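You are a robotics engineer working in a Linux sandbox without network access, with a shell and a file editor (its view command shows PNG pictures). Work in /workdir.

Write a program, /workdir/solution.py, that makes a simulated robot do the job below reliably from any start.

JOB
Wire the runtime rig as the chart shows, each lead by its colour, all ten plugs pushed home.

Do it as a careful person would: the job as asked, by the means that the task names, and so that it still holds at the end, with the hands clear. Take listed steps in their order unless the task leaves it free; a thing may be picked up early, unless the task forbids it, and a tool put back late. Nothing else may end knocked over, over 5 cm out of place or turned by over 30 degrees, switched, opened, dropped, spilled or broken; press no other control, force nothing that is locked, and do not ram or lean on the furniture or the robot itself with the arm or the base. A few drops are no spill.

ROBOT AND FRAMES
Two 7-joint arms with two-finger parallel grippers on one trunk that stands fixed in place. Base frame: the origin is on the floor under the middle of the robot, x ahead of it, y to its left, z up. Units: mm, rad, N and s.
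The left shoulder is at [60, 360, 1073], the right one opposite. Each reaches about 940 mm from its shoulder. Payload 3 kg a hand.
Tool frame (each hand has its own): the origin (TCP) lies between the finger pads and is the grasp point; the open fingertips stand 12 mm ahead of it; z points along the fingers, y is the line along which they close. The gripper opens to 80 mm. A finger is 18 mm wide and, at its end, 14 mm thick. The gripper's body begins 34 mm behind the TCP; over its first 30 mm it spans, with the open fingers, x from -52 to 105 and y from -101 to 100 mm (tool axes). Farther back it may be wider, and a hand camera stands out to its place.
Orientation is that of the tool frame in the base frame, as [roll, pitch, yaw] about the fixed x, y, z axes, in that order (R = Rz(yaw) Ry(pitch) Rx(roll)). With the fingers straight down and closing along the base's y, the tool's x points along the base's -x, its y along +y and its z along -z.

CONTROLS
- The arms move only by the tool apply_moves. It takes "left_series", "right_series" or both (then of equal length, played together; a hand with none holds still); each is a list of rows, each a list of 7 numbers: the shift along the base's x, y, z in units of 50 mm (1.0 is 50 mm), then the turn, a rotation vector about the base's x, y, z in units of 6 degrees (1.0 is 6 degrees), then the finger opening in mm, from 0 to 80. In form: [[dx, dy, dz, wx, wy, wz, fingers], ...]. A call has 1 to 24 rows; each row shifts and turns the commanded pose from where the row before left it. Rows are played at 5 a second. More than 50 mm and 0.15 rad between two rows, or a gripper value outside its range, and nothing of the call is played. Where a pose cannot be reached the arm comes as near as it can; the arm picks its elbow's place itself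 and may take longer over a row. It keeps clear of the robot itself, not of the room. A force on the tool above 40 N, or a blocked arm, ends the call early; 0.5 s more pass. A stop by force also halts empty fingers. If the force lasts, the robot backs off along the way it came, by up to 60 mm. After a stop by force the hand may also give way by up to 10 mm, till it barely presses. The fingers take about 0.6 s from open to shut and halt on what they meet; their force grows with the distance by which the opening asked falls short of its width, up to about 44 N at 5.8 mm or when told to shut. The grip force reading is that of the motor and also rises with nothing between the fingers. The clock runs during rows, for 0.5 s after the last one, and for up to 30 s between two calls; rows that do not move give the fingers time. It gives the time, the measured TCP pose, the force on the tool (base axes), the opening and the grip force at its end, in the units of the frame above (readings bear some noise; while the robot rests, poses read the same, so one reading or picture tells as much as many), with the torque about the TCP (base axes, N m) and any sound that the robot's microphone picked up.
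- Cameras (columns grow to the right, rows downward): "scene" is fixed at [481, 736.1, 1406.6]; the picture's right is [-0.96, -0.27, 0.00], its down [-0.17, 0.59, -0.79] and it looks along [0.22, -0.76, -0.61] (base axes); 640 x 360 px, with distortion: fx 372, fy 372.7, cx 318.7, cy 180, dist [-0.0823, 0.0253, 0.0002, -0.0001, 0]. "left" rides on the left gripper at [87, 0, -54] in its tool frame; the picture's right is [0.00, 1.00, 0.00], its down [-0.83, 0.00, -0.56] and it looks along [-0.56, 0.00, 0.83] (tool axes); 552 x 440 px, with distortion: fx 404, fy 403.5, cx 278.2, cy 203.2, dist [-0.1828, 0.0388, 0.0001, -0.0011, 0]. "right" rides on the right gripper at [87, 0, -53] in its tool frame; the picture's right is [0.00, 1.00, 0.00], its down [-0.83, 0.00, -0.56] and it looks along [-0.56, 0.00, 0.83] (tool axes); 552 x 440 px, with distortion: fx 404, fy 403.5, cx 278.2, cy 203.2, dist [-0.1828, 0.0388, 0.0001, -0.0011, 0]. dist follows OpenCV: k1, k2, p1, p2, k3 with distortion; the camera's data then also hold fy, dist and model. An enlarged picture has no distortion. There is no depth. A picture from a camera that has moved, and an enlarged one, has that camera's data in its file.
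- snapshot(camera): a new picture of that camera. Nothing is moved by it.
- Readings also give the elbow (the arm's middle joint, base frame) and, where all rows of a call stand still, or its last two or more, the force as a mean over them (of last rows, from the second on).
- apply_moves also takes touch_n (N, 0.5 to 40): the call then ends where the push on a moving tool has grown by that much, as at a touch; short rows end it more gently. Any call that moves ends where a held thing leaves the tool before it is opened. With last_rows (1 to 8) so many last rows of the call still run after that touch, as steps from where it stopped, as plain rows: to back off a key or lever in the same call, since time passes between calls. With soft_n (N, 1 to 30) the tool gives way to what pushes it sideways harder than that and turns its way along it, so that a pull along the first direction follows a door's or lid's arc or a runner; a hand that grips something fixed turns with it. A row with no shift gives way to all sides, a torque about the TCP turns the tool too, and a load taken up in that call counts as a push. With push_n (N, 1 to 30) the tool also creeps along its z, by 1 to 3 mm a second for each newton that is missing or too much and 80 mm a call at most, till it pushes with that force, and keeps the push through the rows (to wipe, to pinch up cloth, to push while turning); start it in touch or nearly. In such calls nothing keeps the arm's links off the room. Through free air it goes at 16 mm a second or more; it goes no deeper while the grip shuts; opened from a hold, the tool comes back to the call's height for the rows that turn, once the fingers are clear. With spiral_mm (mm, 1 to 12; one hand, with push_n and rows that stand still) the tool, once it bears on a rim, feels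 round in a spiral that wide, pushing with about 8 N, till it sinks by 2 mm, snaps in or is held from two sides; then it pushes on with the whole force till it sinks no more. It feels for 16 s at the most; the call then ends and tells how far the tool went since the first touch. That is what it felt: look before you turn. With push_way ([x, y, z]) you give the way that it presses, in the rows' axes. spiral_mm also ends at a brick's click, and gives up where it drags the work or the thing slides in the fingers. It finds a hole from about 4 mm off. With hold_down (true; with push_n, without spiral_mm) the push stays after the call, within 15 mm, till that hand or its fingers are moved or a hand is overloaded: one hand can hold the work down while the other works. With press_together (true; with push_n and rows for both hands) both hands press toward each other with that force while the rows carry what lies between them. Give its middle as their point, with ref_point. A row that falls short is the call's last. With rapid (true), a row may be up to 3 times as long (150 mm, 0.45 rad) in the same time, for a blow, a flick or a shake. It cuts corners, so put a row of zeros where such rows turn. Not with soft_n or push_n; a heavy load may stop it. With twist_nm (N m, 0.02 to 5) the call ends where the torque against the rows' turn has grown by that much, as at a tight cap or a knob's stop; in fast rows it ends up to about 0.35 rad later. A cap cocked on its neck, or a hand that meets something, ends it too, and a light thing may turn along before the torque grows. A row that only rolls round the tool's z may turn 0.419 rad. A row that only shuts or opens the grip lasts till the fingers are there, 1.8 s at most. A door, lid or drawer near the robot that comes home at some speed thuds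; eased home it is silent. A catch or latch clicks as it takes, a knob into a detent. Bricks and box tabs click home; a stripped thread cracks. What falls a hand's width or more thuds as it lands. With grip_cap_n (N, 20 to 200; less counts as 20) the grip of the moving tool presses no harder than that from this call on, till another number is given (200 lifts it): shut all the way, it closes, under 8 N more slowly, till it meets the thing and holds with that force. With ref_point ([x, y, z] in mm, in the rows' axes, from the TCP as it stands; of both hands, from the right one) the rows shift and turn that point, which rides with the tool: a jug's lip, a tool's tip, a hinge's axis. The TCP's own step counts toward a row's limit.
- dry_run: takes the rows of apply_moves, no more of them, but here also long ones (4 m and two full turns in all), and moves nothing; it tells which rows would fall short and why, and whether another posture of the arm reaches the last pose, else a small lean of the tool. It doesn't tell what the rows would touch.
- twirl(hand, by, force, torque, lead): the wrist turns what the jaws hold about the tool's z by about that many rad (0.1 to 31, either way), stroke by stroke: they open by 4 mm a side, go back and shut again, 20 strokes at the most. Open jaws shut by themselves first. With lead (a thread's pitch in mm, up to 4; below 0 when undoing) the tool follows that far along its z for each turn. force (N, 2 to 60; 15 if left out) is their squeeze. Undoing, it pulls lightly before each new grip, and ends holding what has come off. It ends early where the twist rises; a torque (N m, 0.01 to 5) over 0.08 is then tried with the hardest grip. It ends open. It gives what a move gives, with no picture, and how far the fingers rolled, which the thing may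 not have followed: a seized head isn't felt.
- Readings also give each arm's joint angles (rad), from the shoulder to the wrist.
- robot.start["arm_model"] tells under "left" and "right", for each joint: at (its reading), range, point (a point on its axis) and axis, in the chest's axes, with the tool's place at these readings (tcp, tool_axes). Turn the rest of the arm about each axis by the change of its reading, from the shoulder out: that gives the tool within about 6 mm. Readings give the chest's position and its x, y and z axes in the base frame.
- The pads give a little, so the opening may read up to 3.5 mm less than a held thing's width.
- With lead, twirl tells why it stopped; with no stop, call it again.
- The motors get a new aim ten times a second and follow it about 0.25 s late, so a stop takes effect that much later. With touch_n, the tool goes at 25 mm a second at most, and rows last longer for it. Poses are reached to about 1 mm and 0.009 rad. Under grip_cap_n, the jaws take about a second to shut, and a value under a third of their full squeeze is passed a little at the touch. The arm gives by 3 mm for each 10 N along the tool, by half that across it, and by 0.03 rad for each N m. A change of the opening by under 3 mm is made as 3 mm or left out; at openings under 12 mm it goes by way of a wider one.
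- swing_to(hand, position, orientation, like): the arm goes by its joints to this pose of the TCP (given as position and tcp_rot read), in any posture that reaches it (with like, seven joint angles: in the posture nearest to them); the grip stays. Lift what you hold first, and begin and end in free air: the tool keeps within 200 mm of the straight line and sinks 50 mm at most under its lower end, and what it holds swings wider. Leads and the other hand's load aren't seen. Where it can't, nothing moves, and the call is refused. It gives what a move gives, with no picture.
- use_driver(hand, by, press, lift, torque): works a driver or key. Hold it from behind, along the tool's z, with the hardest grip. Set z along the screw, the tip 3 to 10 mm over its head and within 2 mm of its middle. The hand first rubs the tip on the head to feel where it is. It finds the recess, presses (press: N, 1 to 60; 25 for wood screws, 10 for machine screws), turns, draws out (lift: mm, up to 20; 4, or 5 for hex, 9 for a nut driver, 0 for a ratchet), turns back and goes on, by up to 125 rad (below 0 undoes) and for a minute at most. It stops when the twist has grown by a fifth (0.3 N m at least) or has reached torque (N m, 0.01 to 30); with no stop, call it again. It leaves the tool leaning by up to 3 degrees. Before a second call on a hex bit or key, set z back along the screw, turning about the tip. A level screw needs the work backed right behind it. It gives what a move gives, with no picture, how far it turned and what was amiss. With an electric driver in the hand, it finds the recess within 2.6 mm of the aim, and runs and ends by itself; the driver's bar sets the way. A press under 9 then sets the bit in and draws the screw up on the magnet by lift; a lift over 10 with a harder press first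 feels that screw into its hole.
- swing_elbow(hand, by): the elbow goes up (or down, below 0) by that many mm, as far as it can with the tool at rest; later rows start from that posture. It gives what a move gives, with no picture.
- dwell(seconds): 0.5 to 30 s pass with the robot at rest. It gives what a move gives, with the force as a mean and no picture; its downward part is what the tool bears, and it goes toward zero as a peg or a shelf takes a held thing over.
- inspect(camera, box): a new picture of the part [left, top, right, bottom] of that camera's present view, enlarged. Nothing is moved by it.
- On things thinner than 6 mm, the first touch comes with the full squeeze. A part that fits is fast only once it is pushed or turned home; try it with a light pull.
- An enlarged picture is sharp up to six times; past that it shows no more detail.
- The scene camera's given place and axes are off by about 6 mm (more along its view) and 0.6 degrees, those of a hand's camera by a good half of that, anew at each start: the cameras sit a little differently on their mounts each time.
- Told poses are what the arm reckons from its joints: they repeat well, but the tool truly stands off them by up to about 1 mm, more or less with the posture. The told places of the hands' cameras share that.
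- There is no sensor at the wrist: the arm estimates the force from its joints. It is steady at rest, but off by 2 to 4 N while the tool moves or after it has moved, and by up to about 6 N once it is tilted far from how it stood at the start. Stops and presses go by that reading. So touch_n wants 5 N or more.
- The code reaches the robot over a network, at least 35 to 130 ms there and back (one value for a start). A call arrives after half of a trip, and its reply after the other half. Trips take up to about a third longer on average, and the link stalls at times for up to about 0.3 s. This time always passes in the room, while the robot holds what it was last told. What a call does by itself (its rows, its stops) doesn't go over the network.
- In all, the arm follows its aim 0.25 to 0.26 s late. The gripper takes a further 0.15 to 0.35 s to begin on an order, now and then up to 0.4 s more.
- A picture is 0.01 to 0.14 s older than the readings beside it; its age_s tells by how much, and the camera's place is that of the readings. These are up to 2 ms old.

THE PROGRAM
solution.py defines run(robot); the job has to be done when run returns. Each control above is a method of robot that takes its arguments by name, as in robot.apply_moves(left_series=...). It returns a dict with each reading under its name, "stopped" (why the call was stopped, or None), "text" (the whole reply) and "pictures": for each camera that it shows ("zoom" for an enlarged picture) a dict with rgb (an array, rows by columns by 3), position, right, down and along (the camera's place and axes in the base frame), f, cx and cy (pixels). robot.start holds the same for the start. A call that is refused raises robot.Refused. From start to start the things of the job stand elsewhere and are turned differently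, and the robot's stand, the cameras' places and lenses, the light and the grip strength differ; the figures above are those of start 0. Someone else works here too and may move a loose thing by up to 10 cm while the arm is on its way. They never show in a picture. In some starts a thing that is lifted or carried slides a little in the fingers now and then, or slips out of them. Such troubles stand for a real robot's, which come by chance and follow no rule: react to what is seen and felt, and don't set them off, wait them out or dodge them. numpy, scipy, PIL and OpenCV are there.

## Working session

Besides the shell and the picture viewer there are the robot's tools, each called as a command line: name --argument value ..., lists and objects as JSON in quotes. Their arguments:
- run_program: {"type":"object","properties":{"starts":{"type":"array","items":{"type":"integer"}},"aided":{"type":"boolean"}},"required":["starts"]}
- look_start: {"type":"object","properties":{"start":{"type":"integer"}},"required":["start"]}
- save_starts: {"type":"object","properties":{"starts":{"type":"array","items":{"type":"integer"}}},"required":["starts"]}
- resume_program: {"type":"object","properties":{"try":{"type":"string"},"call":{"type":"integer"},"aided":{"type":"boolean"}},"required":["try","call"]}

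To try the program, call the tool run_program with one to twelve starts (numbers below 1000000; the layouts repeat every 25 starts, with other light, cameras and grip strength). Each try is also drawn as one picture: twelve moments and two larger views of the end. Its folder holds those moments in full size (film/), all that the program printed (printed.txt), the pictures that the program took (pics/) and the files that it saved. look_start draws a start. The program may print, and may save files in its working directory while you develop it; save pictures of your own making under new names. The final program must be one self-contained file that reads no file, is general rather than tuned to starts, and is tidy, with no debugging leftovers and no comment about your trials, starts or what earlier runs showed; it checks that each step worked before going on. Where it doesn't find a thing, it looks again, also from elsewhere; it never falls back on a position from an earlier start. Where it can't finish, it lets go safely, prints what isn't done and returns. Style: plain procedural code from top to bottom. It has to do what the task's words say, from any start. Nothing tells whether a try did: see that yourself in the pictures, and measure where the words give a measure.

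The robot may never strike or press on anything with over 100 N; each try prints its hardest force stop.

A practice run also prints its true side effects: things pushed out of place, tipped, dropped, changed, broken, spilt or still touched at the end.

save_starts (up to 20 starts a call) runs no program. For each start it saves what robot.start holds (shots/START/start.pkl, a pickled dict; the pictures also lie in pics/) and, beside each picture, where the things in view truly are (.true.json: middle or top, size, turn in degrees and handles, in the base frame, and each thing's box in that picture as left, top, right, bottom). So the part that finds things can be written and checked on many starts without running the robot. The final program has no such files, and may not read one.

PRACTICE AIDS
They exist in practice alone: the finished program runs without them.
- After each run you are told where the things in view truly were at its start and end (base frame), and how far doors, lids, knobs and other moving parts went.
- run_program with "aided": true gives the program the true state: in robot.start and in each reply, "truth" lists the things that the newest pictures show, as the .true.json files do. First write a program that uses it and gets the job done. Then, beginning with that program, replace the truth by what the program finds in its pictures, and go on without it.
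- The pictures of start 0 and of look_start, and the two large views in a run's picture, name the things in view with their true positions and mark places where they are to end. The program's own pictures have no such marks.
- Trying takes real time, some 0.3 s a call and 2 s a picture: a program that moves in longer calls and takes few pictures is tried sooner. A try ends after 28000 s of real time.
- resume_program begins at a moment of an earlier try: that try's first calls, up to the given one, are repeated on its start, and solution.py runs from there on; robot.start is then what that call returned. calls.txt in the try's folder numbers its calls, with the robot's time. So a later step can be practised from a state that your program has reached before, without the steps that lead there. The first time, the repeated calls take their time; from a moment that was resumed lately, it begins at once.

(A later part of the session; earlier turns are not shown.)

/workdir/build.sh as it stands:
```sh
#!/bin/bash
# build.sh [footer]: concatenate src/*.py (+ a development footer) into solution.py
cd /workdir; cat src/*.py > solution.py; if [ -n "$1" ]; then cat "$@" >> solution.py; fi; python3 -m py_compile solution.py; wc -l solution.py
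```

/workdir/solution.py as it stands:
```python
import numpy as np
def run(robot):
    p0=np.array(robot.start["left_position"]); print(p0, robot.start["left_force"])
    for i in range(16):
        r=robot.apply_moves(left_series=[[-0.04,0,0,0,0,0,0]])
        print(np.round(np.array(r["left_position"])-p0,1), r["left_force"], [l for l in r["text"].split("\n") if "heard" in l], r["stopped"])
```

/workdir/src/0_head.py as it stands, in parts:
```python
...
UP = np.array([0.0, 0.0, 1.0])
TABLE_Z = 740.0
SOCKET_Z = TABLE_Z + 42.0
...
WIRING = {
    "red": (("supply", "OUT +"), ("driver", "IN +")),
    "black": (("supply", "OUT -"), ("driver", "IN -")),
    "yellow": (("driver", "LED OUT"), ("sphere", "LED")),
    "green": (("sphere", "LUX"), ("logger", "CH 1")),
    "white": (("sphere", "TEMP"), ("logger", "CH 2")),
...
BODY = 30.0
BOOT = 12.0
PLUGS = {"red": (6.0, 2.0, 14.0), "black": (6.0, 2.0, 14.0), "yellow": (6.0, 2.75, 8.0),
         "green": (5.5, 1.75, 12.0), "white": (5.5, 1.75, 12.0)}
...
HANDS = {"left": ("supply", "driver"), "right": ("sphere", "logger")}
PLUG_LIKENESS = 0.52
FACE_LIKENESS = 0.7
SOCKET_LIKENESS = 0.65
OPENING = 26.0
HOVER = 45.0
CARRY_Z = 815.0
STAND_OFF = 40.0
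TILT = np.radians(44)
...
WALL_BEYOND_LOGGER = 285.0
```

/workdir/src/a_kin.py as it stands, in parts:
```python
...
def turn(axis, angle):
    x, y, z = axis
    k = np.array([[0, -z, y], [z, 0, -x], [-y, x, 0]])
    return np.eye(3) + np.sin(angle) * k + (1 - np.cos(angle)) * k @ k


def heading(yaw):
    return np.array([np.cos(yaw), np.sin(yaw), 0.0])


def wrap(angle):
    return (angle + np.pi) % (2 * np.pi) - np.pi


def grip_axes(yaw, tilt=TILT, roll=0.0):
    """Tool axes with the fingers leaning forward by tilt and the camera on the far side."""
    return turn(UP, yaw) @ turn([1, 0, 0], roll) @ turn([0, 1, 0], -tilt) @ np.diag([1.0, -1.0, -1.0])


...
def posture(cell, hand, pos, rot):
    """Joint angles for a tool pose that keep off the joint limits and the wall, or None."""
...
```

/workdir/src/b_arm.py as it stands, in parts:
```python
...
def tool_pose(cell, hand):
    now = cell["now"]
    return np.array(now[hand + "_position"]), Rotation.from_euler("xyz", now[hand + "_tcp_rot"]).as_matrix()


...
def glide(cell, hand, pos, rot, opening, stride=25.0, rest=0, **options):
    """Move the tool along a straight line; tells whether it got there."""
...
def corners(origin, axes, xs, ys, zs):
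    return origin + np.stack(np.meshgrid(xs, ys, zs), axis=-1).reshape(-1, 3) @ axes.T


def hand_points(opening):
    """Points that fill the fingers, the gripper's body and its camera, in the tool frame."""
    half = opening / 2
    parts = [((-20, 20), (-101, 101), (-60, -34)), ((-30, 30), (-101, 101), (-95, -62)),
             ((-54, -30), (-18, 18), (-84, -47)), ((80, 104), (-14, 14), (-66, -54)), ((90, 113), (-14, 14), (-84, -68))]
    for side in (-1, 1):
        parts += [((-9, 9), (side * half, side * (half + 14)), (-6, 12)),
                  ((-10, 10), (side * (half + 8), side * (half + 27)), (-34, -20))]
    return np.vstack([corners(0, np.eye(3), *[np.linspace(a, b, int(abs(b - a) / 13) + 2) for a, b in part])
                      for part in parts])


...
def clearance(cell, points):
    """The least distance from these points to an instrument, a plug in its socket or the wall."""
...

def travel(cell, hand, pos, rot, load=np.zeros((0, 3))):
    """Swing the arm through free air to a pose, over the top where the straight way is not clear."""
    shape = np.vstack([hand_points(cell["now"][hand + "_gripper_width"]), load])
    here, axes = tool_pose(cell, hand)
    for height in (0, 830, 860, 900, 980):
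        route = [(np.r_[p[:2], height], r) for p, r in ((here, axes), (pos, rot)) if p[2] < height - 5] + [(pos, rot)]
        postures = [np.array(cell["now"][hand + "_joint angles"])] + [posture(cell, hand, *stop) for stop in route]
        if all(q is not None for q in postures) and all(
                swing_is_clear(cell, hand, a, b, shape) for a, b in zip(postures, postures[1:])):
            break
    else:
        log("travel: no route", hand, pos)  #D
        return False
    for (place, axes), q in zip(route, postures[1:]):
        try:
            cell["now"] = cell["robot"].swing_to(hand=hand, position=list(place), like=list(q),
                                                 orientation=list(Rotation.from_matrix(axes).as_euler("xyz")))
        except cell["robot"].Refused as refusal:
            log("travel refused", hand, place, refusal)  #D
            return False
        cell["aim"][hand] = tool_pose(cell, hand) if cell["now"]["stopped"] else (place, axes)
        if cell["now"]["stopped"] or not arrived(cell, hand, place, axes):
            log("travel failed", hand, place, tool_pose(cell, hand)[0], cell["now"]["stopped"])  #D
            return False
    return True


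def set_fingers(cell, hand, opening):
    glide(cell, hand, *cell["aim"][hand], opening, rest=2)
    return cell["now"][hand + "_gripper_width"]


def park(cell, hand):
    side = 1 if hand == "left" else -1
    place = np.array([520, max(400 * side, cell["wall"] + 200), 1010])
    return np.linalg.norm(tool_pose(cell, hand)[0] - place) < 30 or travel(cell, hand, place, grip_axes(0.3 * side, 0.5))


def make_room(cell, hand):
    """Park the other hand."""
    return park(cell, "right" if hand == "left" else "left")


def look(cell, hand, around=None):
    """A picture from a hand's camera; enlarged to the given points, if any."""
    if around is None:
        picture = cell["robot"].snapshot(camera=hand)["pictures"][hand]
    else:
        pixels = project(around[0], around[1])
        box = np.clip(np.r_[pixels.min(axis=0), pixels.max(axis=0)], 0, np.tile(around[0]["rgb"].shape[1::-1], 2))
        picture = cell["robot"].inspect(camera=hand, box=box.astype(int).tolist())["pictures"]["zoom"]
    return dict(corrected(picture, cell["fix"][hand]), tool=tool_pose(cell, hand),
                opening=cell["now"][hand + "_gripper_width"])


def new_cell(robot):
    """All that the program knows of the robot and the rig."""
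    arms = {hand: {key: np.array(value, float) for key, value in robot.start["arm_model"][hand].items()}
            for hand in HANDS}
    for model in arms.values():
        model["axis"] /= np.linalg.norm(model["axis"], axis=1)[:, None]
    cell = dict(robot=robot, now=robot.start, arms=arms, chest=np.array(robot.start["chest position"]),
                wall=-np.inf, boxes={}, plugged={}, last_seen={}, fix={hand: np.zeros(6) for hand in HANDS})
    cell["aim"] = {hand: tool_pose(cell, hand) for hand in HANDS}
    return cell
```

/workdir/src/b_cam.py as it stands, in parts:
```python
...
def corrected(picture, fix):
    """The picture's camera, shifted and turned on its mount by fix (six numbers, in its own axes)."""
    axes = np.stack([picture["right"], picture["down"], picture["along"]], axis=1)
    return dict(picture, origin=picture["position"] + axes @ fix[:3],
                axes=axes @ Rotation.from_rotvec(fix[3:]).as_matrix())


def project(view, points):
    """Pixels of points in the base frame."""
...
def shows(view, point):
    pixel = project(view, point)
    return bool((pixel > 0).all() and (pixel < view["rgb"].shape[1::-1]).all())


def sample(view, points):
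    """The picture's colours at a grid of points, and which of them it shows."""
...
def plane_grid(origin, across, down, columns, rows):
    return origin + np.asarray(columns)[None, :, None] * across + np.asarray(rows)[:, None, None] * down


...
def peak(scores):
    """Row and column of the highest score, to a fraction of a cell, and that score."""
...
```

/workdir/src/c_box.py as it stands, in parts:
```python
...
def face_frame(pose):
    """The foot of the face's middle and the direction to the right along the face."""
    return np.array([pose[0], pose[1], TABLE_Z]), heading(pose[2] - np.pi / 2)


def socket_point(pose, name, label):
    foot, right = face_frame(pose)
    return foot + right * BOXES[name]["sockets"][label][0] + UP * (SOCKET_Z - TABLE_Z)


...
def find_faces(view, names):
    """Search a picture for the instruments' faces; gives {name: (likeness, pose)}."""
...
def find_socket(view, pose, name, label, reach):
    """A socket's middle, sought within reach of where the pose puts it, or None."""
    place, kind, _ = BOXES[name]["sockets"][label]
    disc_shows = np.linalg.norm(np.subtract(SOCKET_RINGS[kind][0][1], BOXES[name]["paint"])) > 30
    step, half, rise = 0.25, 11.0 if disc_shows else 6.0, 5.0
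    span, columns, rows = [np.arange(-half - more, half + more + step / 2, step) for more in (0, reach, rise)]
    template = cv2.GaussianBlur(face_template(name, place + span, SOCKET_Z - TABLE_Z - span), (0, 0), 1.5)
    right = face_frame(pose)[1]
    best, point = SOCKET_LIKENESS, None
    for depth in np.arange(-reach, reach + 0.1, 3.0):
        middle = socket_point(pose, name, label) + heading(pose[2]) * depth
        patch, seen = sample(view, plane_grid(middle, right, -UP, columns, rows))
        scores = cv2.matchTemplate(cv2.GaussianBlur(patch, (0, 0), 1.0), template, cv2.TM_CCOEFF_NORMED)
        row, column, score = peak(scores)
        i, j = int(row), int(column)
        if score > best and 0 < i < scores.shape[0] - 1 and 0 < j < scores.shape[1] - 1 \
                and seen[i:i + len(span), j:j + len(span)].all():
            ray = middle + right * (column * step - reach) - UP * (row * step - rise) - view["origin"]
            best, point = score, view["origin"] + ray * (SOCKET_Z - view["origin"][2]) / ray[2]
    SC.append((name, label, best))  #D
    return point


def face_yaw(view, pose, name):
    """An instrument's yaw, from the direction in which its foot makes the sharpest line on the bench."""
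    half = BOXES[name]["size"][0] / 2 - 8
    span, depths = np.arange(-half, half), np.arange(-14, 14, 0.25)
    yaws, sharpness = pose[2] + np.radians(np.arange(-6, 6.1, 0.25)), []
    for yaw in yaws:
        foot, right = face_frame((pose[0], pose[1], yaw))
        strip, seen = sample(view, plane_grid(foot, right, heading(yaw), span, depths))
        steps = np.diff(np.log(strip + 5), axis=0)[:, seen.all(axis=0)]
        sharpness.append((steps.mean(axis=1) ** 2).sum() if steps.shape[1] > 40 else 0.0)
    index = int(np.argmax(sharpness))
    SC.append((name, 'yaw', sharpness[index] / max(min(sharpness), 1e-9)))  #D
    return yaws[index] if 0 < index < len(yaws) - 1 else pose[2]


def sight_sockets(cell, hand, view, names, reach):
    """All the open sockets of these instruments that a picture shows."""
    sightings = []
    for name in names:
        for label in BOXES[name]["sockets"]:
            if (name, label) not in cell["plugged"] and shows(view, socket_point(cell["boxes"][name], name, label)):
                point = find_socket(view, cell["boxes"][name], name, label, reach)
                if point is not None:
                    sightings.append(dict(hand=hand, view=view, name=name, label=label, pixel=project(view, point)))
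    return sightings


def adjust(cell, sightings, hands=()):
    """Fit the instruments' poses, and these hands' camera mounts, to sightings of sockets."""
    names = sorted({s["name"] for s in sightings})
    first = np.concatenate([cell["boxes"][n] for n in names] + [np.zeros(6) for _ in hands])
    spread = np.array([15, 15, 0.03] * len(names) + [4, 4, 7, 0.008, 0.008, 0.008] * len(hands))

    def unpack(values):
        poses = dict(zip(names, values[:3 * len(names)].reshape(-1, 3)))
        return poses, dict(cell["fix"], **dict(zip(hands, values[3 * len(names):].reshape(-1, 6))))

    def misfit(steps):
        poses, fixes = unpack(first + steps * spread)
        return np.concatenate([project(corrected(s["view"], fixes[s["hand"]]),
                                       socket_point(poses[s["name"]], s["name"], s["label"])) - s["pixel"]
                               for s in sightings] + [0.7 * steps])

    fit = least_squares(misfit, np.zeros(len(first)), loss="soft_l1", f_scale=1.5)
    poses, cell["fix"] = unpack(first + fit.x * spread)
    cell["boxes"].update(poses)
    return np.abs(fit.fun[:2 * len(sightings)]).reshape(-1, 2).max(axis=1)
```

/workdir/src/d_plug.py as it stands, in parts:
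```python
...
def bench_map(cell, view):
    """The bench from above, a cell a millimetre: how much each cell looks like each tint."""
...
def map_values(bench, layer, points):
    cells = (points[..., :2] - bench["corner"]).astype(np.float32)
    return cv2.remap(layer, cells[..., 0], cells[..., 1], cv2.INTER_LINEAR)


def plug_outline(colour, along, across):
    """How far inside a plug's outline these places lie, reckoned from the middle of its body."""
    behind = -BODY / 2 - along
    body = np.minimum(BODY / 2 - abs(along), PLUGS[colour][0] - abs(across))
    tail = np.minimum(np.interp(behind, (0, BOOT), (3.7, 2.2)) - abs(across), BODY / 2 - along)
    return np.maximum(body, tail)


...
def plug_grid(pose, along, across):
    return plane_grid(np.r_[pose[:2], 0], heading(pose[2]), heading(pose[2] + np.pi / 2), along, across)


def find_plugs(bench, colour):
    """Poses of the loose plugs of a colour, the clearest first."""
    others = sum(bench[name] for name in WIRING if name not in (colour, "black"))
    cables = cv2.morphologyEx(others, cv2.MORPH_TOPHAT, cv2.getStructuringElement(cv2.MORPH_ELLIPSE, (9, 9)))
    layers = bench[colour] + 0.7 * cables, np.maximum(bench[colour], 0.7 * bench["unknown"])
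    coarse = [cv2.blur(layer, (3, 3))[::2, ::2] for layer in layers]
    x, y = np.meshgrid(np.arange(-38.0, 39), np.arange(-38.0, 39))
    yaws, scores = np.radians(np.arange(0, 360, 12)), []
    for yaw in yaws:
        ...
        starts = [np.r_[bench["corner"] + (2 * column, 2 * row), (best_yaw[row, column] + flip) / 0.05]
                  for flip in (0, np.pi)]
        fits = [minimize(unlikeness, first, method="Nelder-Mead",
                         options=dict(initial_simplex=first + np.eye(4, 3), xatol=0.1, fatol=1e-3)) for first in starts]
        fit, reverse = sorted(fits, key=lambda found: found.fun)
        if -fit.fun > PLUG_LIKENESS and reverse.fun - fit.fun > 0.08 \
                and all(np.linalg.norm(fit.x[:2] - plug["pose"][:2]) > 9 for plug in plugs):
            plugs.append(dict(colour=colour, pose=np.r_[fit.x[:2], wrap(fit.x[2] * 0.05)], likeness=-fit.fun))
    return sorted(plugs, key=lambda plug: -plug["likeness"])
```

```bash
cd /workdir
python3 - <<'EOF'
p='src/c_box.py'; s=open(p).read()
s=s.replace('''    SC.append((name, 'yaw', sharpness[index] / max(min(sharpness), 1e-9)))  #D
''','').replace('''    SC.append((name, label, best))  #D
''','')
a=s.index('def sight_sockets('); b=s.index('def adjust(')
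s=s[:a]+'''def sight_sockets(cell, view, name, reach):
    """The open sockets of an instrument that a picture shows: {label: point}."""
    pose = cell["boxes"][name]
    points = {label: find_socket(view, pose, name, label, reach) for label in BOXES[name]["sockets"]
              if (name, label) not in cell["plugged"] and shows(view, socket_point(pose, name, label))}
    return {label: point for label, point in points.items() if point is not None}


def follow_box(cell, view, name):
    """Bring an instrument's pose up to date, as pushes make it slide; gives the sockets seen."""
    points = sight_sockets(cell, view, name, 18)
    if points:
        pose = cell["boxes"][name]
        pose = np.r_[pose[:2], face_yaw(view, pose, name)]
        shift = np.median([point - socket_point(pose, name, label) for label, point in points.items()], axis=0)
        cell["boxes"][name] = pose + shift * [1, 1, 0]
    return points


'''+s[b:]
s=s.replace('''def adjust(cell, sightings, hands=()):
    """Fit the instruments' poses, and these hands' camera mounts, to sightings of sockets."""
    names = sorted({s["name"] for s in sightings})
    first = np.concatenate([cell["boxes"][n] for n in names] + [np.zeros(6) for _ in hands])
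    spread = np.array([15, 15, 0.03] * len(names) + [4, 4, 7, 0.008, 0.008, 0.008] * len(hands))

    def unpack(values):
        poses = dict(zip(names, values[:3 * len(names)].reshape(-1, 3)))
        return poses, dict(cell["fix"], **dict(zip(hands, values[3 * len(names):].reshape(-1, 6))))
''','''def calibrate(cell, sightings):
    """Fit the instruments' poses and the cameras' mounts to sightings of sockets; gives the misfits."""
    first = np.concatenate([cell["boxes"][name] for name in BOXES] + [np.zeros(6) for _ in HANDS])
    spread = np.array([15, 15, 0.03] * len(BOXES) + [4, 4, 7, 0.008, 0.008, 0.008] * len(HANDS))

    def unpack(values):
        poses, fixes = np.split(values, [3 * len(BOXES)])
        return dict(zip(BOXES, poses.reshape(-1, 3))), dict(zip(HANDS, fixes.reshape(-1, 6)))
''').replace('''    poses, cell["fix"] = unpack(first + fit.x * spread)
    cell["boxes"].update(poses)
''','''    cell["boxes"], cell["fix"] = unpack(first + fit.x * spread)
''')
open(p,'w').write(s)

p='src/b_arm.py'; s=open(p).read()
s=s.replace('''((90, 113), (-14, 14), (-84, -68))]''','''((90, 113), (-14, 14), (-84, -68)),
             ((-40, 40), (-40, 40), (-200, -200))]''')
s=s.replace('''def travel(cell, hand, pos, rot, load=np.zeros((0, 3))):
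    """Swing the arm through free air to a pose, over the top where the straight way is not clear."""
    shape = np.vstack([hand_points(cell["now"][hand + "_gripper_width"]), load])
    here, axes = tool_pose(cell, hand)
    for height in (0, 830, 860, 900, 980):''','''def travel(cell, hand, pos, rot, load=()):
    """Swing the arm through free air to a pose, over the top where the straight way is not clear."""
    shape = np.vstack([hand_points(cell["now"][hand + "_gripper_width"]), *load])
    here, axes = tool_pose(cell, hand)
    for height in (0, 830, 860) if len(load) else (0, 830, 860, 900, 980):''')
s=s.replace('''    return dict(corrected(picture, cell["fix"][hand]), tool=tool_pose(cell, hand),
                opening=cell["now"][hand + "_gripper_width"])''','''    return dict(corrected(picture, cell["fix"][hand]), hand=hand, tool=tool_pose(cell, hand),
                opening=cell["now"][hand + "_gripper_width"])''')
s=s.replace('last_seen={}, fix=','last_seen={}, misses=[], fix=')
open(p,'w').write(s)
p='src/c_box.py'; s=open(p).read()
s=s.replace('fixes[s["hand"]]','fixes[s["view"]["hand"]]'); open(p,'w').write(s)
p='src/0_head.py'; s=open(p).read()
s=s.replace('HOVER = 45.0','HOVER = 55.0').replace('TILT = ','CABLE_REACH = 215.0\nTILT = ',1); open(p,'w').write(s)
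EOF
cat > src/e_survey.py <<'EOF'
# ---------------------------------------------------------------- survey

def overview(cell, hand, y, nearer=0.0):
    """Bring a hand high over the bench at y and take a picture."""
    face = min(cell["boxes"].values(), key=lambda pose: abs(pose[1] - y))
    place = np.array([face[0] - 210 + nearer, max(y, cell["wall"] + 230), 950])
    if make_room(cell, hand) and travel(cell, hand, place, grip_axes(0.1 if hand == "left" else -0.1)):
        return look(cell, hand)
    return None


def survey(cell):
    """Find the four instruments, and from their sockets how the hands' cameras really sit."""
    views = []
    for hand, names in HANDS.items():
        side = 1 if hand == "left" else -1
        axes = turn([0, 1, 0], -0.25) @ np.diag([-1.0, 1.0, -1.0])
        for x, y in ((500, 190), (560, 270), (560, 130), (460, 300), (620, 200)):
            missing = [name for name in names if name not in cell["boxes"]]
            if missing and glide(cell, hand, np.array([x, side * y - 25.0, 1030]), axes, 80, stride=40):
                views.append(look(cell, hand))
                faces = find_faces(views[-1], missing)
                log("faces", {n: round(f[0], 2) for n, f in faces.items()})  #D
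                cell["boxes"].update({name: pose for name, (score, pose) in faces.items() if score > FACE_LIKENESS})
    if len(cell["boxes"]) < len(BOXES):
        return False
    cell["wall"] = cell["boxes"]["logger"][1] - WALL_BEYOND_LOGGER
    for hand in ("right", "left"):
        views += [overview(cell, hand, cell["boxes"][name][1], nearer=25) for name in HANDS[hand]]
    views = [view for view in views if view is not None]
    for reach in (18, 6):
        sightings = [dict(view=view, name=name, label=label, pixel=project(view, point)) for view in views
                     for name in BOXES for label, point in sight_sockets(cell, view, name, reach).items()]
        if len(sightings) < 12:
            return False
        misfit = calibrate(cell, sightings)
        views = [corrected(view, cell["fix"][view["hand"]]) for view in views]
    log("calibrated", len(sightings), round(misfit.max(), 2), {n: p * [1, 1, 57.3] for n, p in cell["boxes"].items()})  #D
    for view in views[-4:]:
        bench = bench_map(cell, view)
        for colour in WIRING:
            if colour not in cell["last_seen"] and bench[colour].sum() > 1500:
                plugs = [plug for plug in find_plugs(bench, colour) if plug["likeness"] > CLEAR_LIKENESS]
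                if len(plugs) == 2:
                    cell["last_seen"][colour] = np.mean([plug["pose"][1] for plug in plugs])
    return np.median(misfit) < 1.5


def open_sockets(cell, colour):
    return [socket for socket in WIRING[colour] if socket not in cell["plugged"]]


def socket_place(cell, socket):
    return socket_point(cell["boxes"][socket[0]], *socket)


def nearer_hand(y):
    return "left" if y > 0 else "right"


def check_box(cell, view, name):
    """See that an instrument stands where it did, and search the picture for it if it does not."""
    middle = face_frame(cell["boxes"][name])[0] + UP * 75
    unplugged = any((name, label) not in cell["plugged"] for label in BOXES[name]["sockets"])
    if unplugged and not follow_box(cell, view, name) and shows(view, middle):
        score, pose = find_faces(view, [name])[name]
        log("BOX SEARCH", name, score, pose, true_box(name))  #D
        if score > FACE_LIKENESS:
            cell["boxes"][name] = pose
            follow_box(cell, view, name)


def misses_at(cell, plug):
    """How often a try at this very place has failed."""
    return sum(np.linalg.norm(pose[:2] - plug["pose"][:2]) < 6 for pose in cell["misses"])


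def seek(cell, colour):
    """Look for a lead's loose plugs: where they were seen last, then along the whole bench."""
    wanted = len(open_sockets(cell, colour))
    first = cell["last_seen"].get(colour, np.mean([socket_place(cell, socket)[1] for socket in WIRING[colour]]))
    right_end, left_end = cell["boxes"]["logger"][1] - 60, cell["boxes"]["supply"][1] + 90
    stands = ((0, 10), (90, 60), (-90, 60), (0, -70), (0, 110), (250, 0), (-250, 0), (420, 0), (-420, 0))
    plugs = []
    for count, (shift, nearer) in enumerate(stands):
        y = float(np.clip(first + shift, right_end, left_end))
        view = overview(cell, nearer_hand(y), y, nearer)
        if view is None:
            continue
        for name, _ in open_sockets(cell, colour):
            check_box(cell, view, name)
        bench = bench_map(cell, view)
        found = [dict(plug, bench=bench, likeness=plug["likeness"] - 0.06 * misses_at(cell, plug))
                 for plug in find_plugs(bench, colour)]
        plugs = distinct(plugs + found)[:wanted]
        keep("seek", view=view, colour=colour, cell=cell)  #D
        log("seek", colour, round(y), show(found), "true", true_plugs(colour))  #D
        clear = sum(plug["likeness"] > CLEAR_LIKENESS for plug in plugs)
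        if clear == wanted or (clear and count >= 2) or (plugs and count >= 4):
            break
    return plugs


EOF
python3 - <<'EOF'
p='src/d_plug.py'; s=open(p).read()
s=s.replace('''        if -fit.fun > PLUG_LIKENESS and reverse.fun - fit.fun > 0.08 \\
                and all(np.linalg.norm(fit.x[:2] - plug["pose"][:2]) > 9 for plug in plugs):
''','''        if -fit.fun > PLUG_LIKENESS and reverse.fun - fit.fun > 0.08:
''').replace('''    return sorted(plugs, key=lambda plug: -plug["likeness"])
''','''    return distinct(plugs)
''').replace('''def find_plugs(''','''def distinct(plugs):
    """The plugs, the clearest first, without those that repeat a clearer one."""
    kept = []
    for plug in sorted(plugs, key=lambda found: -found["likeness"]):
        if all(np.linalg.norm(plug["pose"][:2] - other["pose"][:2]) > 9 for other in kept):
            kept.append(plug)
    return kept


def find_plugs(''')
open(p,'w').write(s)
p='src/0_head.py'; s=open(p).read()
s=s.replace('PLUG_LIKENESS = 0.52\n','PLUG_LIKENESS = 0.52\nCLEAR_LIKENESS = 0.63\n'); open(p,'w').write(s)
EOF
cat > src/f_grip.py <<'EOF'
# ---------------------------------------------------------------- taking a plug
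# A grip has a hand, the fingers' tilt, how far behind the plug's shoulder the TCP lies (back),
# the hand's turn against the plug (skew), the opening on the way down and a cost.

def grip_height(tilt):
    """The TCP's height at which the fingertips just clear the bench."""
    return TABLE_Z + 1.2 + 12 * np.cos(tilt) + 9 * np.sin(tilt)


def grasp_pose(pose, grip):
    place = np.r_[pose[:2], grip_height(grip["tilt"])] + heading(pose[2]) * (BODY / 2 - grip["back"])
    return place, grip_axes(pose[2] + grip["skew"], grip["tilt"])


def expected_shoulder(colour, grip):
    """Where the held plug's shoulder should lie from the TCP: ahead, to the left, up."""
    return np.array([grip["back"], 0, TABLE_Z + PLUGS[colour][0] + 0.2 - grip.get("height", grip_height(grip["tilt"]))])


def home_pose(point, yaw, grip, shoulder):
    """The tool's pose that puts the held plug's shoulder on a socket."""
    frame = turn(UP, yaw) @ turn([1, 0, 0], grip["roll"])
    return point - frame @ shoulder, grip_axes(yaw, grip["tilt"], grip["roll"])


def hand_gap(cell, pos, rot, opening, rises=(0,)):
    points = pos + hand_points(opening) @ rot.T
    return clearance(cell, np.vstack([points + UP * rise for rise in rises]))


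def covered_area(plug, points):
    """How many of these points, a square millimetre each, show something other than the plug itself."""
    bench = plug["bench"]
    local = (points - np.r_[plug["pose"][:2], 0]) @ turn(UP, plug["pose"][2])
    other = plug_outline(plug["colour"], local[..., 0], local[..., 1]) < -1.5
    things = sum(map_values(bench, bench[name], points) * (0.6 if name == "black" else 1) for name in WIRING)
    return things * other


def clutter(plug, pose, grip):
    """The area of other things where the fingertips come down and, counting more, between them."""
    reach, half = 5 if grip["tilt"] > 0.2 else 10, grip["opening"] / 2
    along, across = np.arange(-reach, reach + 1.0), np.arange(-half - 15, half + 15.5)
    place = np.r_[grasp_pose(pose, grip)[0][:2], pose[2] + grip["skew"]]
    area = covered_area(plug, plug_grid(place, along + 2 * (grip["tilt"] > 0.2), across))
    return float(area.sum(axis=1) @ np.where(abs(across) < half, 1.6, 1.0))


def grasp_options(cell, plug, tilt, back, skews):
    """The ways to take a plug with this tilt and at this place along it, with their costs."""
    options = []
    for skew in np.radians(skews):
        slant = abs(np.arctan(np.tan(skew)))
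        least = (2 * PLUGS[plug["colour"]][0] + 18 * np.sin(slant)) / np.cos(slant) + 6.5
        for more in (0, 6, 15):
            grip = dict(tilt=tilt, back=back, skew=skew, opening=least + more)
            gap = hand_gap(cell, *grasp_pose(plug["pose"], grip), grip["opening"], (0, 20))
            if gap > 4:
                cost = 8 * slant + 0.05 * abs(more - 6) + 0.3 * max(0, 10 - gap) + 0.08 * clutter(plug, plug["pose"], grip)
                options.append(dict(grip, cost=cost))
    return options


def with_hands(options, hands, y):
    """The options for each of these hands, the cheapest first; the far hand costs more."""
    far = {"left": max(0, -y) / 40, "right": max(0, y) / 40}
    return sorted((dict(option, hand=hand, cost=option["cost"] + far[hand]) for option in options for hand in hands),
                  key=lambda option: option["cost"])


def reachable(cell, hand, pos, rot, second):
    return posture(cell, hand, pos, rot) is not None and posture(cell, hand, pos + second, rot) is not None


def plan_grip(cell, plug, socket, hands=HANDS):
    """The best grip that both takes the plug from the bench and fits at the socket, or None."""
    point, yaw = socket_place(cell, socket), cell["boxes"][socket[0]][2]
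    options = []
    for tilt, back in [(t, b) for t in np.radians((44, 38, 32)) for b in (23, 26, 20)]:
        fits = []
        for roll in np.radians((0, 7, -7, 14, -14)):
            grip = dict(tilt=tilt, back=back, roll=roll)
            gap = hand_gap(cell, *home_pose(point, yaw, grip, expected_shoulder(plug["colour"], grip)), 20)
            fits.append((6 * abs(roll) + max(0, 5 - gap) + 99 * (gap < 1.5), roll))
        cost, roll = min(fits)
        cost += 8 * (TILT - tilt) + 0.15 * abs(back - 23)
        if cost < 50:
            options += [dict(grip, roll=roll, cost=grip["cost"] + cost)
                        for grip in grasp_options(cell, plug, tilt, back, (0, 10, -10, 20, -20, 32, -32))]
    refused = set()
    for grip in with_hands(options, hands, (point[1] + plug["pose"][1]) / 2):
        hand, key = grip["hand"], (grip["hand"], grip["tilt"], grip["skew"])
        if key not in refused and key[:2] not in refused:
            home = home_pose(point, yaw, grip, expected_shoulder(plug["colour"], grip))
            if not reachable(cell, hand, *home, UP * 25 - heading(yaw) * 55):
                refused.add(key[:2])
            elif reachable(cell, hand, *grasp_pose(plug["pose"], grip), UP * 60):
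                return grip
            refused.add(key)
    return None


def free_spots(cell, plug, socket):
    """Places before a socket to lay a plug down, the freest first: (cost, x, y)."""
    yaw = cell["boxes"][socket[0]][2]
    anchors = [socket_place(cell, other) - heading(yaw) * (BODY + BOOT)
               for other in WIRING[plug["colour"]] if other in cell["plugged"]]
    spots = []
    for depth, aside in [(d, a) for d in (85, 110, 135) for a in range(-100, 101, 20)]:
        pose = np.r_[(socket_place(cell, socket) + turn(UP, yaw) @ (-depth, aside, 0))[:2], yaw]
        tail = np.r_[pose[:2], TABLE_Z] - heading(yaw) * (BODY / 2 + BOOT)
        if all(np.linalg.norm(tail - anchor) < CABLE_REACH - 15 for anchor in anchors):
            area = covered_area(plug, plug_grid(pose, np.arange(-25.0, 30), np.arange(-30.0, 31))).sum()
            spots.append((0.01 * area + 0.015 * abs(aside) + 0.01 * np.linalg.norm(pose[:2] - plug["pose"][:2]), *pose[:2]))
    return sorted(spots)


def plan_shift(cell, plug, socket, spots, hands=HANDS):
    """A grip that only takes a plug to a free spot and turns it toward its socket, or None."""
    yaw = cell["boxes"][socket[0]][2]
    options = []
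    for tilt, back in [(t, b) for t in np.radians((44, 22, 0)) for b in (15, 4, 26, 36)]:
        skews = [skew + flip for skew in (0, 20, -20, 40, -40) for flip in (0, 180)
                 if tilt == 0 or abs(wrap(plug["pose"][2] + np.radians(skew + flip) - yaw)) < 1.8]
        options += [dict(grip, cost=grip["cost"] + 0.08 * abs(back - 15) + 1.5 * (abs(grip["skew"]) > 2))
                    for grip in grasp_options(cell, plug, tilt, back, skews)]
    best, tested = None, set()
    for grip in with_hands(options, hands, plug["pose"][1]):
        hand, key = grip["hand"], (grip["hand"], grip["tilt"], grip["skew"])
        if key in tested or (best is not None and grip["cost"] > best["cost"]):
            continue
        tested.add(key)
        if not reachable(cell, hand, *grasp_pose(plug["pose"], grip), UP * 60):
            continue
        held = dict(grip, skew=np.pi * (abs(grip["skew"]) > 2))
        aims = sorted((cost + 5 * abs(off), x, y, yaw + off) for cost, x, y in spots[:6]
                      for off in np.radians((0, 30, -30, 60, -60, 90, -90)))
        for cost, *aim in aims:
            if best is not None and grip["cost"] + cost >= best["cost"]:
                break
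            pos, rot = grasp_pose(np.array(aim), held)
            leans_back = grip["tilt"] == 0 or abs(wrap(aim[2] + held["skew"] - yaw)) < 1.8
            if leans_back and hand_gap(cell, pos, rot, OPENING, (0, 20)) > 6 and reachable(cell, hand, pos, rot, UP * 60):
                best = dict(grip, cost=grip["cost"] + cost, aim=(pos, rot))
    return best


def holds_plug(cell, hand, colour):
    return -3.0 < cell["now"][hand + "_gripper_width"] - 2 * PLUGS[colour][0] < 0.5


def let_go(cell, hand):
    """Open the fingers and draw them back and up."""
    opening = max(cell["now"][hand + "_gripper_width"] + 9, 20)
    set_fingers(cell, hand, opening)
    pos, rot = cell["aim"][hand]
    glide(cell, hand, pos + UP * 35 - rot[:, 2] * 25, rot, opening)


def look_closely(cell, plug, grip):
    """Bring the hand over a plug and find the plug again from there; None if it is not there."""
    hand = grip["hand"]
    pos, rot = grasp_pose(plug["pose"], grip)
    if not make_room(cell, hand):
        return None
    set_fingers(cell, hand, 56)
    if not travel(cell, hand, pos + UP * HOVER, rot):
        return None
    view = look(cell, hand)
    bench = bench_map(cell, view)
    found = find_plugs(bench, plug["colour"])
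    keep("close", view=view, colour=plug["colour"], cell=cell)  #D
    log("close", show(found), "true", true_plugs(plug["colour"]))  #D
    for other in found:
        if np.linalg.norm(other["pose"][:2] - plug["pose"][:2]) < 10 and abs(wrap(other["pose"][2] - plug["pose"][2])) < 0.3:
            return dict(other, bench=bench)
    return None


def close_on(cell, plug, grip):
    """Lower the fingers round a plug and shut them; tells whether they got low enough to do so."""
    hand = grip["hand"]
    pos, rot = grasp_pose(plug["pose"], grip)
    if Rotation.from_matrix(rot @ tool_pose(cell, hand)[1].T).magnitude() > 0.1 \
            and not travel(cell, hand, pos + UP * HOVER, rot):
        return False
    glide(cell, hand, pos + UP * (HOVER - 5), rot, grip["opening"], rest=1)
    if not glide(cell, hand, pos + UP * 16, rot, grip["opening"], stride=12):
        return False
    glide(cell, hand, pos, rot, grip["opening"], stride=5, touch_n=14)
    log("down", tool_pose(cell, hand)[0] - pos, cell["now"][hand + "_force"], bool(cell["now"]["stopped"]))  #D
    if tool_pose(cell, hand)[0][2] > pos[2] + 4.5:
        return False
    glide(cell, hand, pos, rot, grip["opening"])
    set_fingers(cell, hand, 0)
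    grip["height"] = tool_pose(cell, hand)[0][2]
    log("shut", cell["now"][hand + "_gripper_width"], cell["now"][hand + "_force"], round(grip["height"] - pos[2], 1))  #D
    return True


def lift(cell, hand, height):
    pos, rot = cell["aim"][hand]
    return glide(cell, hand, np.r_[pos[:2], height], rot, 0, stride=15)


def held_points(grip):
    """Points along a held plug, in the tool frame."""
    way = -1 if abs(grip["skew"]) > 2 else 1
    return np.array([(way * (grip["back"] + ahead), 0, -14) for ahead in range(-18, 15, 8)]) @ grip_axes(0, grip["tilt"])


def lay_down(cell, grip):
    """Lower the held plug to the bench and let it go."""
    pos, rot = cell["aim"][grip["hand"]]
    low = np.r_[pos[:2], grip_height(grip["tilt"]) + 1.5]
    if pos[2] > low[2] + 20:
        glide(cell, grip["hand"], low + UP * 16, rot, 0, stride=12)
    glide(cell, grip["hand"], low, rot, 0, stride=5, touch_n=8)
    let_go(cell, grip["hand"])


EOF
cat > src/g_insert.py <<'EOF'
# ---------------------------------------------------------------- plugging in

def edge(profile, places, low, high):
    """Where between low and high a line of colours changes most."""
    smooth = cv2.GaussianBlur(profile[None], (0, 0), 1.0)[0]
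    change = np.linalg.norm(np.gradient(smooth, axis=0), axis=1) * ((places > low) & (places < high))
    return np.interp(peak(change[None])[1], np.arange(len(places)), places)


def measure_shoulder(cell, view, colour, grip):
    """Where the held plug's shoulder lies from the TCP: at the height of the grasp, and by its apparent width."""
    radius, pin_radius, _ = PLUGS[colour]
    pos, rot = view["tool"]
    frame = rot @ grip_axes(0, grip["tilt"]).T
    base = pos + frame[:, 2] * expected_shoulder(colour, grip)[2]
    zoom = look(cell, grip["hand"], (view, corners(base, frame, (8, 42), (-16, 16), (0,))))
    along, across = np.arange(10, 38, 0.05), np.arange(-10, 10, 0.05)
    patch = sample(zoom, plane_grid(base, frame[:, 1], frame[:, 0], across, along))[0]
    strips = (abs(across) > pin_radius + 0.9) & (abs(across) < radius - 0.9)
    ahead = edge(patch[:, strips].mean(axis=1), along, 12, 36)
    profile = patch[(along > max(ahead - 6, 16.5)) & (along < max(ahead - 0.8, 17))].mean(axis=0)
    right, left = edge(profile, across, -radius - 2, -radius + 1.5), edge(profile, across, radius - 1.5, radius + 2)
    apparent = base + frame[:, 0] * ahead + frame[:, 1] * (left + right) / 2
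    scaled = zoom["origin"] + (apparent - zoom["origin"]) * 2.003 * radius / (left - right)
    log("shoulder", (apparent - pos) @ frame, (scaled - pos) @ frame, "true", [np.r_[(np.r_[p[:3]] + heading(np.radians(p[3])) * (21 - PLUGS[colour][2] / 2) - pos) @ frame, p[3] - np.degrees(np.arctan2(frame[1, 0], frame[0, 0])), p[4] - 90] for p in true_plugs(colour, True) if np.linalg.norm(p[:3] - pos) < 35])  #D
    keep("hand", view=zoom, colour=colour, grip=grip)  #D
    return (apparent - pos) @ frame, (scaled - pos) @ frame


def push_home(cell, hand, home, way, pin):
    """Push in short steps, feeling for the hole if the pin meets its rim; tells whether the plug snapped in."""
    idle = np.array(cell["now"][hand + "_force"])
    searched = False
    aside = np.zeros(3)
    for _ in range(32):
        pos, rot = cell["aim"][hand]
        glide(cell, hand, pos + way * 2.0 + 0.15 * (aside - aside.clip(-4, 4)), rot, 0)
        depth = (tool_pose(cell, hand)[0] - home) @ way + pin
        load = cell["now"][hand + "_force"] - idle
        force = -load @ way
        aside = load + force * way
        log(f"   push {depth:.1f} F {force:.1f}", load, tool_pose(cell, hand)[0] - home, "snap" in cell["now"]["text"], bool(cell["now"]["stopped"]))  #D
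        if "snap" not in cell["now"]["text"] and force > 7 and depth < 2.0 and not searched:
            searched = True
            cell["now"] = cell["robot"].apply_moves(**{hand + "_series": [[0] * 7] * 2}, push_n=10, spiral_mm=6,
                                                    push_way=list(way))
            cell["aim"][hand] = tool_pose(cell, hand)
            aside = np.zeros(3)
            log("   spiral", tool_pose(cell, hand)[0] - home, str(cell["now"]["stopped"])[30:110])  #D
            if "snap" not in cell["now"]["text"] and (cell["aim"][hand][0] - home) @ way + pin < 2.0:
                return False
        elif "snap" not in cell["now"]["text"] and (cell["now"]["stopped"] or force > 36 or depth > pin + 20):
            return False
        if "snap" in cell["now"]["text"]:
            return True
    return False


def insert(cell, colour, socket, grip):
    """Carry the held plug to its socket and push it home; tells whether it snapped in."""
    hand, pin = grip["hand"], PLUGS[colour][2]
    name, label = socket
    shoulder = expected_shoulder(colour, grip)
    for attempt in range(3):
        yaw = cell["boxes"][name][2]
        home, rot = home_pose(socket_place(cell, socket), yaw, grip, shoulder)
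        before = home - heading(yaw) * (pin + STAND_OFF)
        if attempt == 0 and not travel(cell, hand, np.r_[before[:2], CARRY_Z], rot, held_points(grip)):
            return False
        if not glide(cell, hand, before, rot, 0, stride=15) or not holds_plug(cell, hand, colour):
            log("LOST", cell["now"][hand + "_gripper_width"], cell["now"]["stopped"])  #D
            return False
        view = look(cell, hand)
        keep("socket", view=view, socket=socket, cell=cell)  #D
        shoulder = measure_shoulder(cell, view, colour, grip)[attempt % 2]
        point = follow_box(cell, view, name).get(label)
        log("socket", socket, point, cell["boxes"][name] * [1, 1, 57.3], true_box(name), "force", cell["now"][hand + "_force"])  #D
        if point is None:
            return False
        yaw = cell["boxes"][name][2]
        home, rot = home_pose(point, yaw, grip, shoulder)
        mouth = home - heading(yaw) * (pin + 4)
        glide(cell, hand, mouth, rot, 0, stride=12)
        glide(cell, hand, 2 * mouth - tool_pose(cell, hand)[0], rot, 0)
        if push_home(cell, hand, home, heading(yaw), pin):
            return True
        log("NO SNAP")  #D
        pos, rot = cell["aim"][hand]
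        glide(cell, hand, pos - heading(yaw) * ((pos - mouth) @ heading(yaw) + 6), rot, 0, stride=8)
    return False


EOF
cat > src/h_main.py <<'EOF'
# ---------------------------------------------------------------- the job

def pairings(cell, colour, plugs):
    """Pairs of plug and socket, the one that disturbs the lead's other end least first."""
    sockets = open_sockets(cell, colour)
    if len(plugs) == 1:
        return [(plugs[0], min(sockets, key=lambda socket: abs(socket_place(cell, socket)[1] - plugs[0]["pose"][1])))]
    left, right = sorted(plugs, key=lambda plug: -plug["pose"][1])
    spreads = (socket_place(cell, sockets[0])[1] - right["pose"][1], left["pose"][1] - socket_place(cell, sockets[1])[1])
    costs = [max(spread - 80, 3 * (80 - spread)) for spread in spreads]
    pairs = [(left, sockets[0]), (right, sockets[1])]
    return pairs if costs[0] < costs[1] else pairs[::-1]


def shift_plug(cell, plug, socket):
    """Move an awkward plug to a free spot before its socket; tells whether it was moved."""
    spots = free_spots(cell, plug, socket)
    grip = plan_shift(cell, plug, socket, spots)
    log("SHIFT", show([plug]), show(grip))  #D
    plug = grip and look_closely(cell, plug, grip)
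    grip = plug and plan_shift(cell, plug, socket, spots, [grip["hand"]])
    if not grip:
        return False
    hand, (pos, rot) = grip["hand"], grip["aim"]
    if not close_on(cell, plug, grip) or cell["now"][hand + "_gripper_width"] < 1.5:
        let_go(cell, hand)
        return False
    moved = lift(cell, hand, pos[2] + 35) and travel(cell, hand, pos + UP * 35, rot, held_points(grip))
    lay_down(cell, grip)
    cell["last_seen"][plug["colour"]] = pos[1]
    return moved


def plug_in(cell, plug, socket, grip):
    """Take a plug and push it home; tells whether it snapped in."""
    hand, colour = grip["hand"], plug["colour"]
    plug = look_closely(cell, plug, grip)
    grip = plug and (plan_grip(cell, plug, socket, [hand]) or grip)
    if not grip:
        return False
    log("replan", show(grip))  #D
    if not close_on(cell, plug, grip) or not holds_plug(cell, hand, colour):
        let_go(cell, hand)
        return False
    if lift(cell, hand, CARRY_Z) and holds_plug(cell, hand, colour) and insert(cell, colour, socket, grip):
        let_go(cell, hand)
        cell["plugged"][socket] = colour
        log("PLUGGED", colour, socket, cell["now"]["time"])  #D
        return True
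    if cell["now"][hand + "_gripper_width"] > 1.5:
        lay_down(cell, grip)
    else:
        let_go(cell, hand)
    return False


def work_on(cell, colour):
    """Do the next thing that a lead needs: plug one end in, or first lay it out for that."""
    checkpoint(cell)  #D
    plugs = seek(cell, colour)
    if not plugs:
        return
    choices = []
    for rank, (plug, socket) in enumerate(pairings(cell, colour, plugs)):
        grip = plan_grip(cell, plug, socket)
        log("plan", colour, socket, show([plug]), show(grip))  #D
        cost = (grip["cost"] if grip else 2 * AWKWARD) + AWKWARD / 2 * misses_at(cell, plug)
        choices.append((cost + 3 * rank, rank, cost, plug, socket, grip))
    *_, cost, plug, socket, grip = min(choices)
    cell["last_seen"][colour] = np.mean([other["pose"][1] for other in plugs if other is not plug] or [plug["pose"][1]])
    if cost > AWKWARD and (grip is None or misses_at(cell, plug) % 2 == 0):
        done = shift_plug(cell, plug, socket)
    else:
        done = plug_in(cell, plug, socket, grip)
    if not done:
        log("MISS")  #D
        cell["misses"].append(plug["pose"])


def run(robot):
    cell = new_cell(robot)
    cell = restore(cell)  #D
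    if not cell["boxes"] and not survey(cell):
        print("Nothing is wired: the instruments were not found.")
        return
    for _ in range(2):
        for colour in ("red", "black", "yellow", "white", "green"):
            for _ in range(6):
                if open_sockets(cell, colour):
                    work_on(cell, colour)
    for hand in ("right", "left"):  #D
        for name in HANDS[hand]:  #D
            keep("final", view=overview(cell, hand, cell["boxes"][name][1], 100), cell=cell, name=name)  #D
    for hand in HANDS:
        park(cell, hand)
    for colour in WIRING:
        for name, label in open_sockets(cell, colour):
            print(f"Not done: the {colour} lead is not plugged into {label} on the {name}.")
EOF
sed -i 's/^CABLE_REACH = 215.0/CABLE_REACH = 215.0\nAWKWARD = 14.0/' src/0_head.py
cat > foot/dev.py <<'EOF'


# ---- development aids
import pickle as _pk, copy as _cp, os as _os
np.set_printoptions(precision=1, suppress=True, linewidth=250)
_D = dict(truth=[], kept=[], log=open("log.txt", "w"), calls=0, cells={})
def log(*a):
    print(f"[{_D['calls']}]", *[str(x).replace("array","").replace("np.float64","").replace("  "," ") for x in a], file=_D["log"], flush=True)
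def show(x):
    if isinstance(x, list): return [np.r_[p["pose"] * [1, 1, 57.3], 100 * p["likeness"]].round(1).tolist() for p in x]
    return x and {k: v if isinstance(v, str) else v[0].round().tolist() if k == "aim" else round(float(v), 2) for k, v in x.items()}
def _slim(cell): return _cp.deepcopy({k: v for k, v in cell.items() if k not in ("robot", "now")})
def keep(tag, **k):
    if k.get("view") is None: return
    if "cell" in k: k["cell"] = _slim(k["cell"])
    k["view"] = dict(k["view"], rgb=cv2.imencode(".png", k["view"]["rgb"])[1])
    _D["kept"].append(dict(k, tag=tag, truth=_D["truth"], call=_D["calls"]))
def checkpoint(cell): _D["cells"][_D["calls"]] = _slim(cell); log("-- checkpoint")
def restore(cell):
    if RESUME is None: return cell
    cells = _pk.load(open(f"/workdir/runs/{RESUME[0]}/cells.pkl", "rb")); _D["calls"] = RESUME[1]
    return dict(cell, **cells[RESUME[1]])
def true_plugs(colour, raw=False):
    T = [t for t in _D["truth"] if t["name"] == colour + " plug"]
    if raw:
        return [np.r_[t["centre"], (t["yaw"] + 270) % 360 - 180, t["tilt"]] for t in T]
    return [np.r_[np.array(t["centre"]) + heading(np.radians(t["yaw"] + 90)) * (6 - PLUGS[colour][2] / 2), (t["yaw"] + 270) % 360 - 180, t["tilt"] - 90].round().astype(int).tolist() for t in T]
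def true_box(name):
    return [np.r_[(np.array(t["centre"]) - heading(np.radians(t["yaw"] + 90)) * t["size"][1] / 2)[:2], t["yaw"] + 90] for t in _D["truth"]
            if t["name"] == dict(supply="bench supply", driver="driver box", sphere="light sphere", logger="runtime logger")[name]]
class _Spy:
    def __init__(s, r): s._r = r; s.start = r.start; s.Refused = r.Refused
    def __getattr__(s, n):
        def f(**k):
            r = getattr(s._r, n)(**k)
            _D["calls"] += 1
            if r.get("pictures"): _D["truth"] = r.get("truth") or []
            if r.get("stopped") and "touch_n" not in k and "spiral_mm" not in k: log("!! STOP", n, r["stopped"][:120])
            for l in r["text"].split("\n"):
                if l.startswith("heard") and l != "heard: snap": log("!!", l)
            return r
        return f
_run = run
def run(robot):
    try:
        _run(_Spy(robot))
    finally:
        _pk.dump(_D["kept"], open("kept.pkl", "wb")); _pk.dump(_D["cells"], open("cells.pkl", "wb"))
RESUME = None
EOF
cat >> dev.py <<'EOF'
def kept(pattern,tag):
    for f in sorted(glob.glob(f'/workdir/runs/{pattern}/kept.pkl')):
        for k in pickle.load(open(f,'rb')):
            if k['tag']==tag and 'view' in k and k['view']['rgb'].ndim<3:
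                k['view']['rgb']=cv2.imdecode(k['view']['rgb'],1); k['run']=f.split('/')[-2]; yield k
def log(*a): pass
def keep(*a,**k): pass
EOF
cat > t2.py <<'EOF'
from dev import *
cell=pickle.load(open('tmp/cells.pkl','rb'))['010_start5']; cell['plugged']={}
print(cell.keys(),cell['boxes'],cell['wall'])
b=dict(corner=np.array([0,-600.]),**{c:np.zeros((1200,1000),np.float32) for c in WIRING})
for c,pose,sock in [('green',(673,-309,-67),('logger','CH 1')),('green',(640,-330,60),('logger','CH 1')),('green',(640,-330,170),('logger','CH 1')),('red',(690,300,90),('supply','OUT +')),('red',(620,350,-80),('supply','OUT +')),('yellow',(620,0,-140),('sphere','LED')),('yellow',(715,0,10),('sphere','LED'))]:
    plug=dict(colour=c,pose=np.array(pose)*[1,1,np.pi/180],bench=b); t=time.time()
    g=plan_grip(cell,plug,sock); t1=time.time(); h=plan_shift(cell,plug,sock,free_spots(cell,plug,sock))
    f=lambda g: g and {k:(v if k=='hand' else np.r_[v[0],np.degrees(np.arctan2(v[1][0,1],-v[1][1,1]))].round() if k=='aim' else round(float(v),2)) for k,v in g.items()}
    print(pose,f(g),'\n    ',f(h),round(t1-t,1),round(time.time()-t1,1))
EOF
python3 t2.py; ./build.sh foot/dev.py
```

```text
1160 solution.pyTraceback (most recent call last):
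  File "/workdir/t2.py", line 3, in <module>
    print(cell.keys(),cell['boxes'],cell['wall'])
                                    ~~~~^^^^^^^^
KeyError: 'wall'
```

```bash
cd /workdir && sed -i "2s/.*/c0=pickle.load(open('tmp\/cells.pkl','rb'))['010_start5']; cell=new_cell(type('R',(),dict(start=load(5)))); cell['boxes']=c0['boxes']; cell['wall']=c0['boxes']['logger'][1]-285/; 3d" t2.py && python3 t2.py; wc -l src/*.py | tail -1
```

```text
(673, -309, -67) {'tilt': 0.77, 'back': 23.0, 'skew': 0.56, 'opening': 36.72, 'cost': 4.47, 'roll': 0.0, 'hand': 'right'} 
     {'tilt': 0.77, 'back': 36.0, 'skew': 0.35, 'opening': 30.76, 'cost': 5.74, 'hand': 'right', 'aim': array([ 636., -204.,  756.,    0.])} 0.6 0.7
(640, -330, 60) None 
     {'tilt': 0.0, 'back': 15.0, 'skew': 3.14, 'opening': 23.5, 'cost': 2.76, 'hand': 'right', 'aim': array([ 632., -204.,  753., -180.])} 1.8 0.8
(640, -330, 170) {'tilt': 0.77, 'back': 20.0, 'skew': 0.17, 'opening': 26.84, 'cost': 2.08, 'roll': 0.0, 'hand': 'right'} 
     {'tilt': 0.0, 'back': 15.0, 'skew': 3.14, 'opening': 23.5, 'cost': 2.76, 'hand': 'right', 'aim': array([ 632., -204.,  753., -180.])} 0.5 0.7
(690, 300, 90) None 
     None 0.4 0.6
(620, 350, -80) {'tilt': 0.77, 'back': 23.0, 'skew': 0.56, 'opening': 37.9, 'cost': 4.47, 'roll': 0.0, 'hand': 'left'} 
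     {'tilt': 0.38, 'back': 15.0, 'skew': 0.35, 'opening': 31.82, 'cost': 3.83, 'hand': 'left', 'aim': array([625., 246., 756.,   6.])} 0.7 0.7
(620, 0, -140) {'tilt': 0.56, 'back': 23.0, 'skew': -0.35, 'opening': 31.82, 'cost': 4.6, 'roll': 0.0, 'hand': 'right'} 
     {'tilt': 0.0, 'back': 15.0, 'skew': 0.0, 'opening': 24.5, 'cost': 0.19, 'hand': 'right', 'aim': array([606., -13., 753.,   0.])} 0.5 0.7
(715, 0, 10) {'tilt': 0.77, 'back': 23.0, 'skew': 0.0, 'opening': 24.5, 'cost': 0.0, 'roll': 0.0, 'hand': 'right'} 
     {'tilt': 0.77, 'back': 26.0, 'skew': 0.0, 'opening': 24.5, 'cost': 1.48, 'hand': 'left', 'aim': array([645., -13., 756.,   0.])} 0.5 0.5
 1111 total
```

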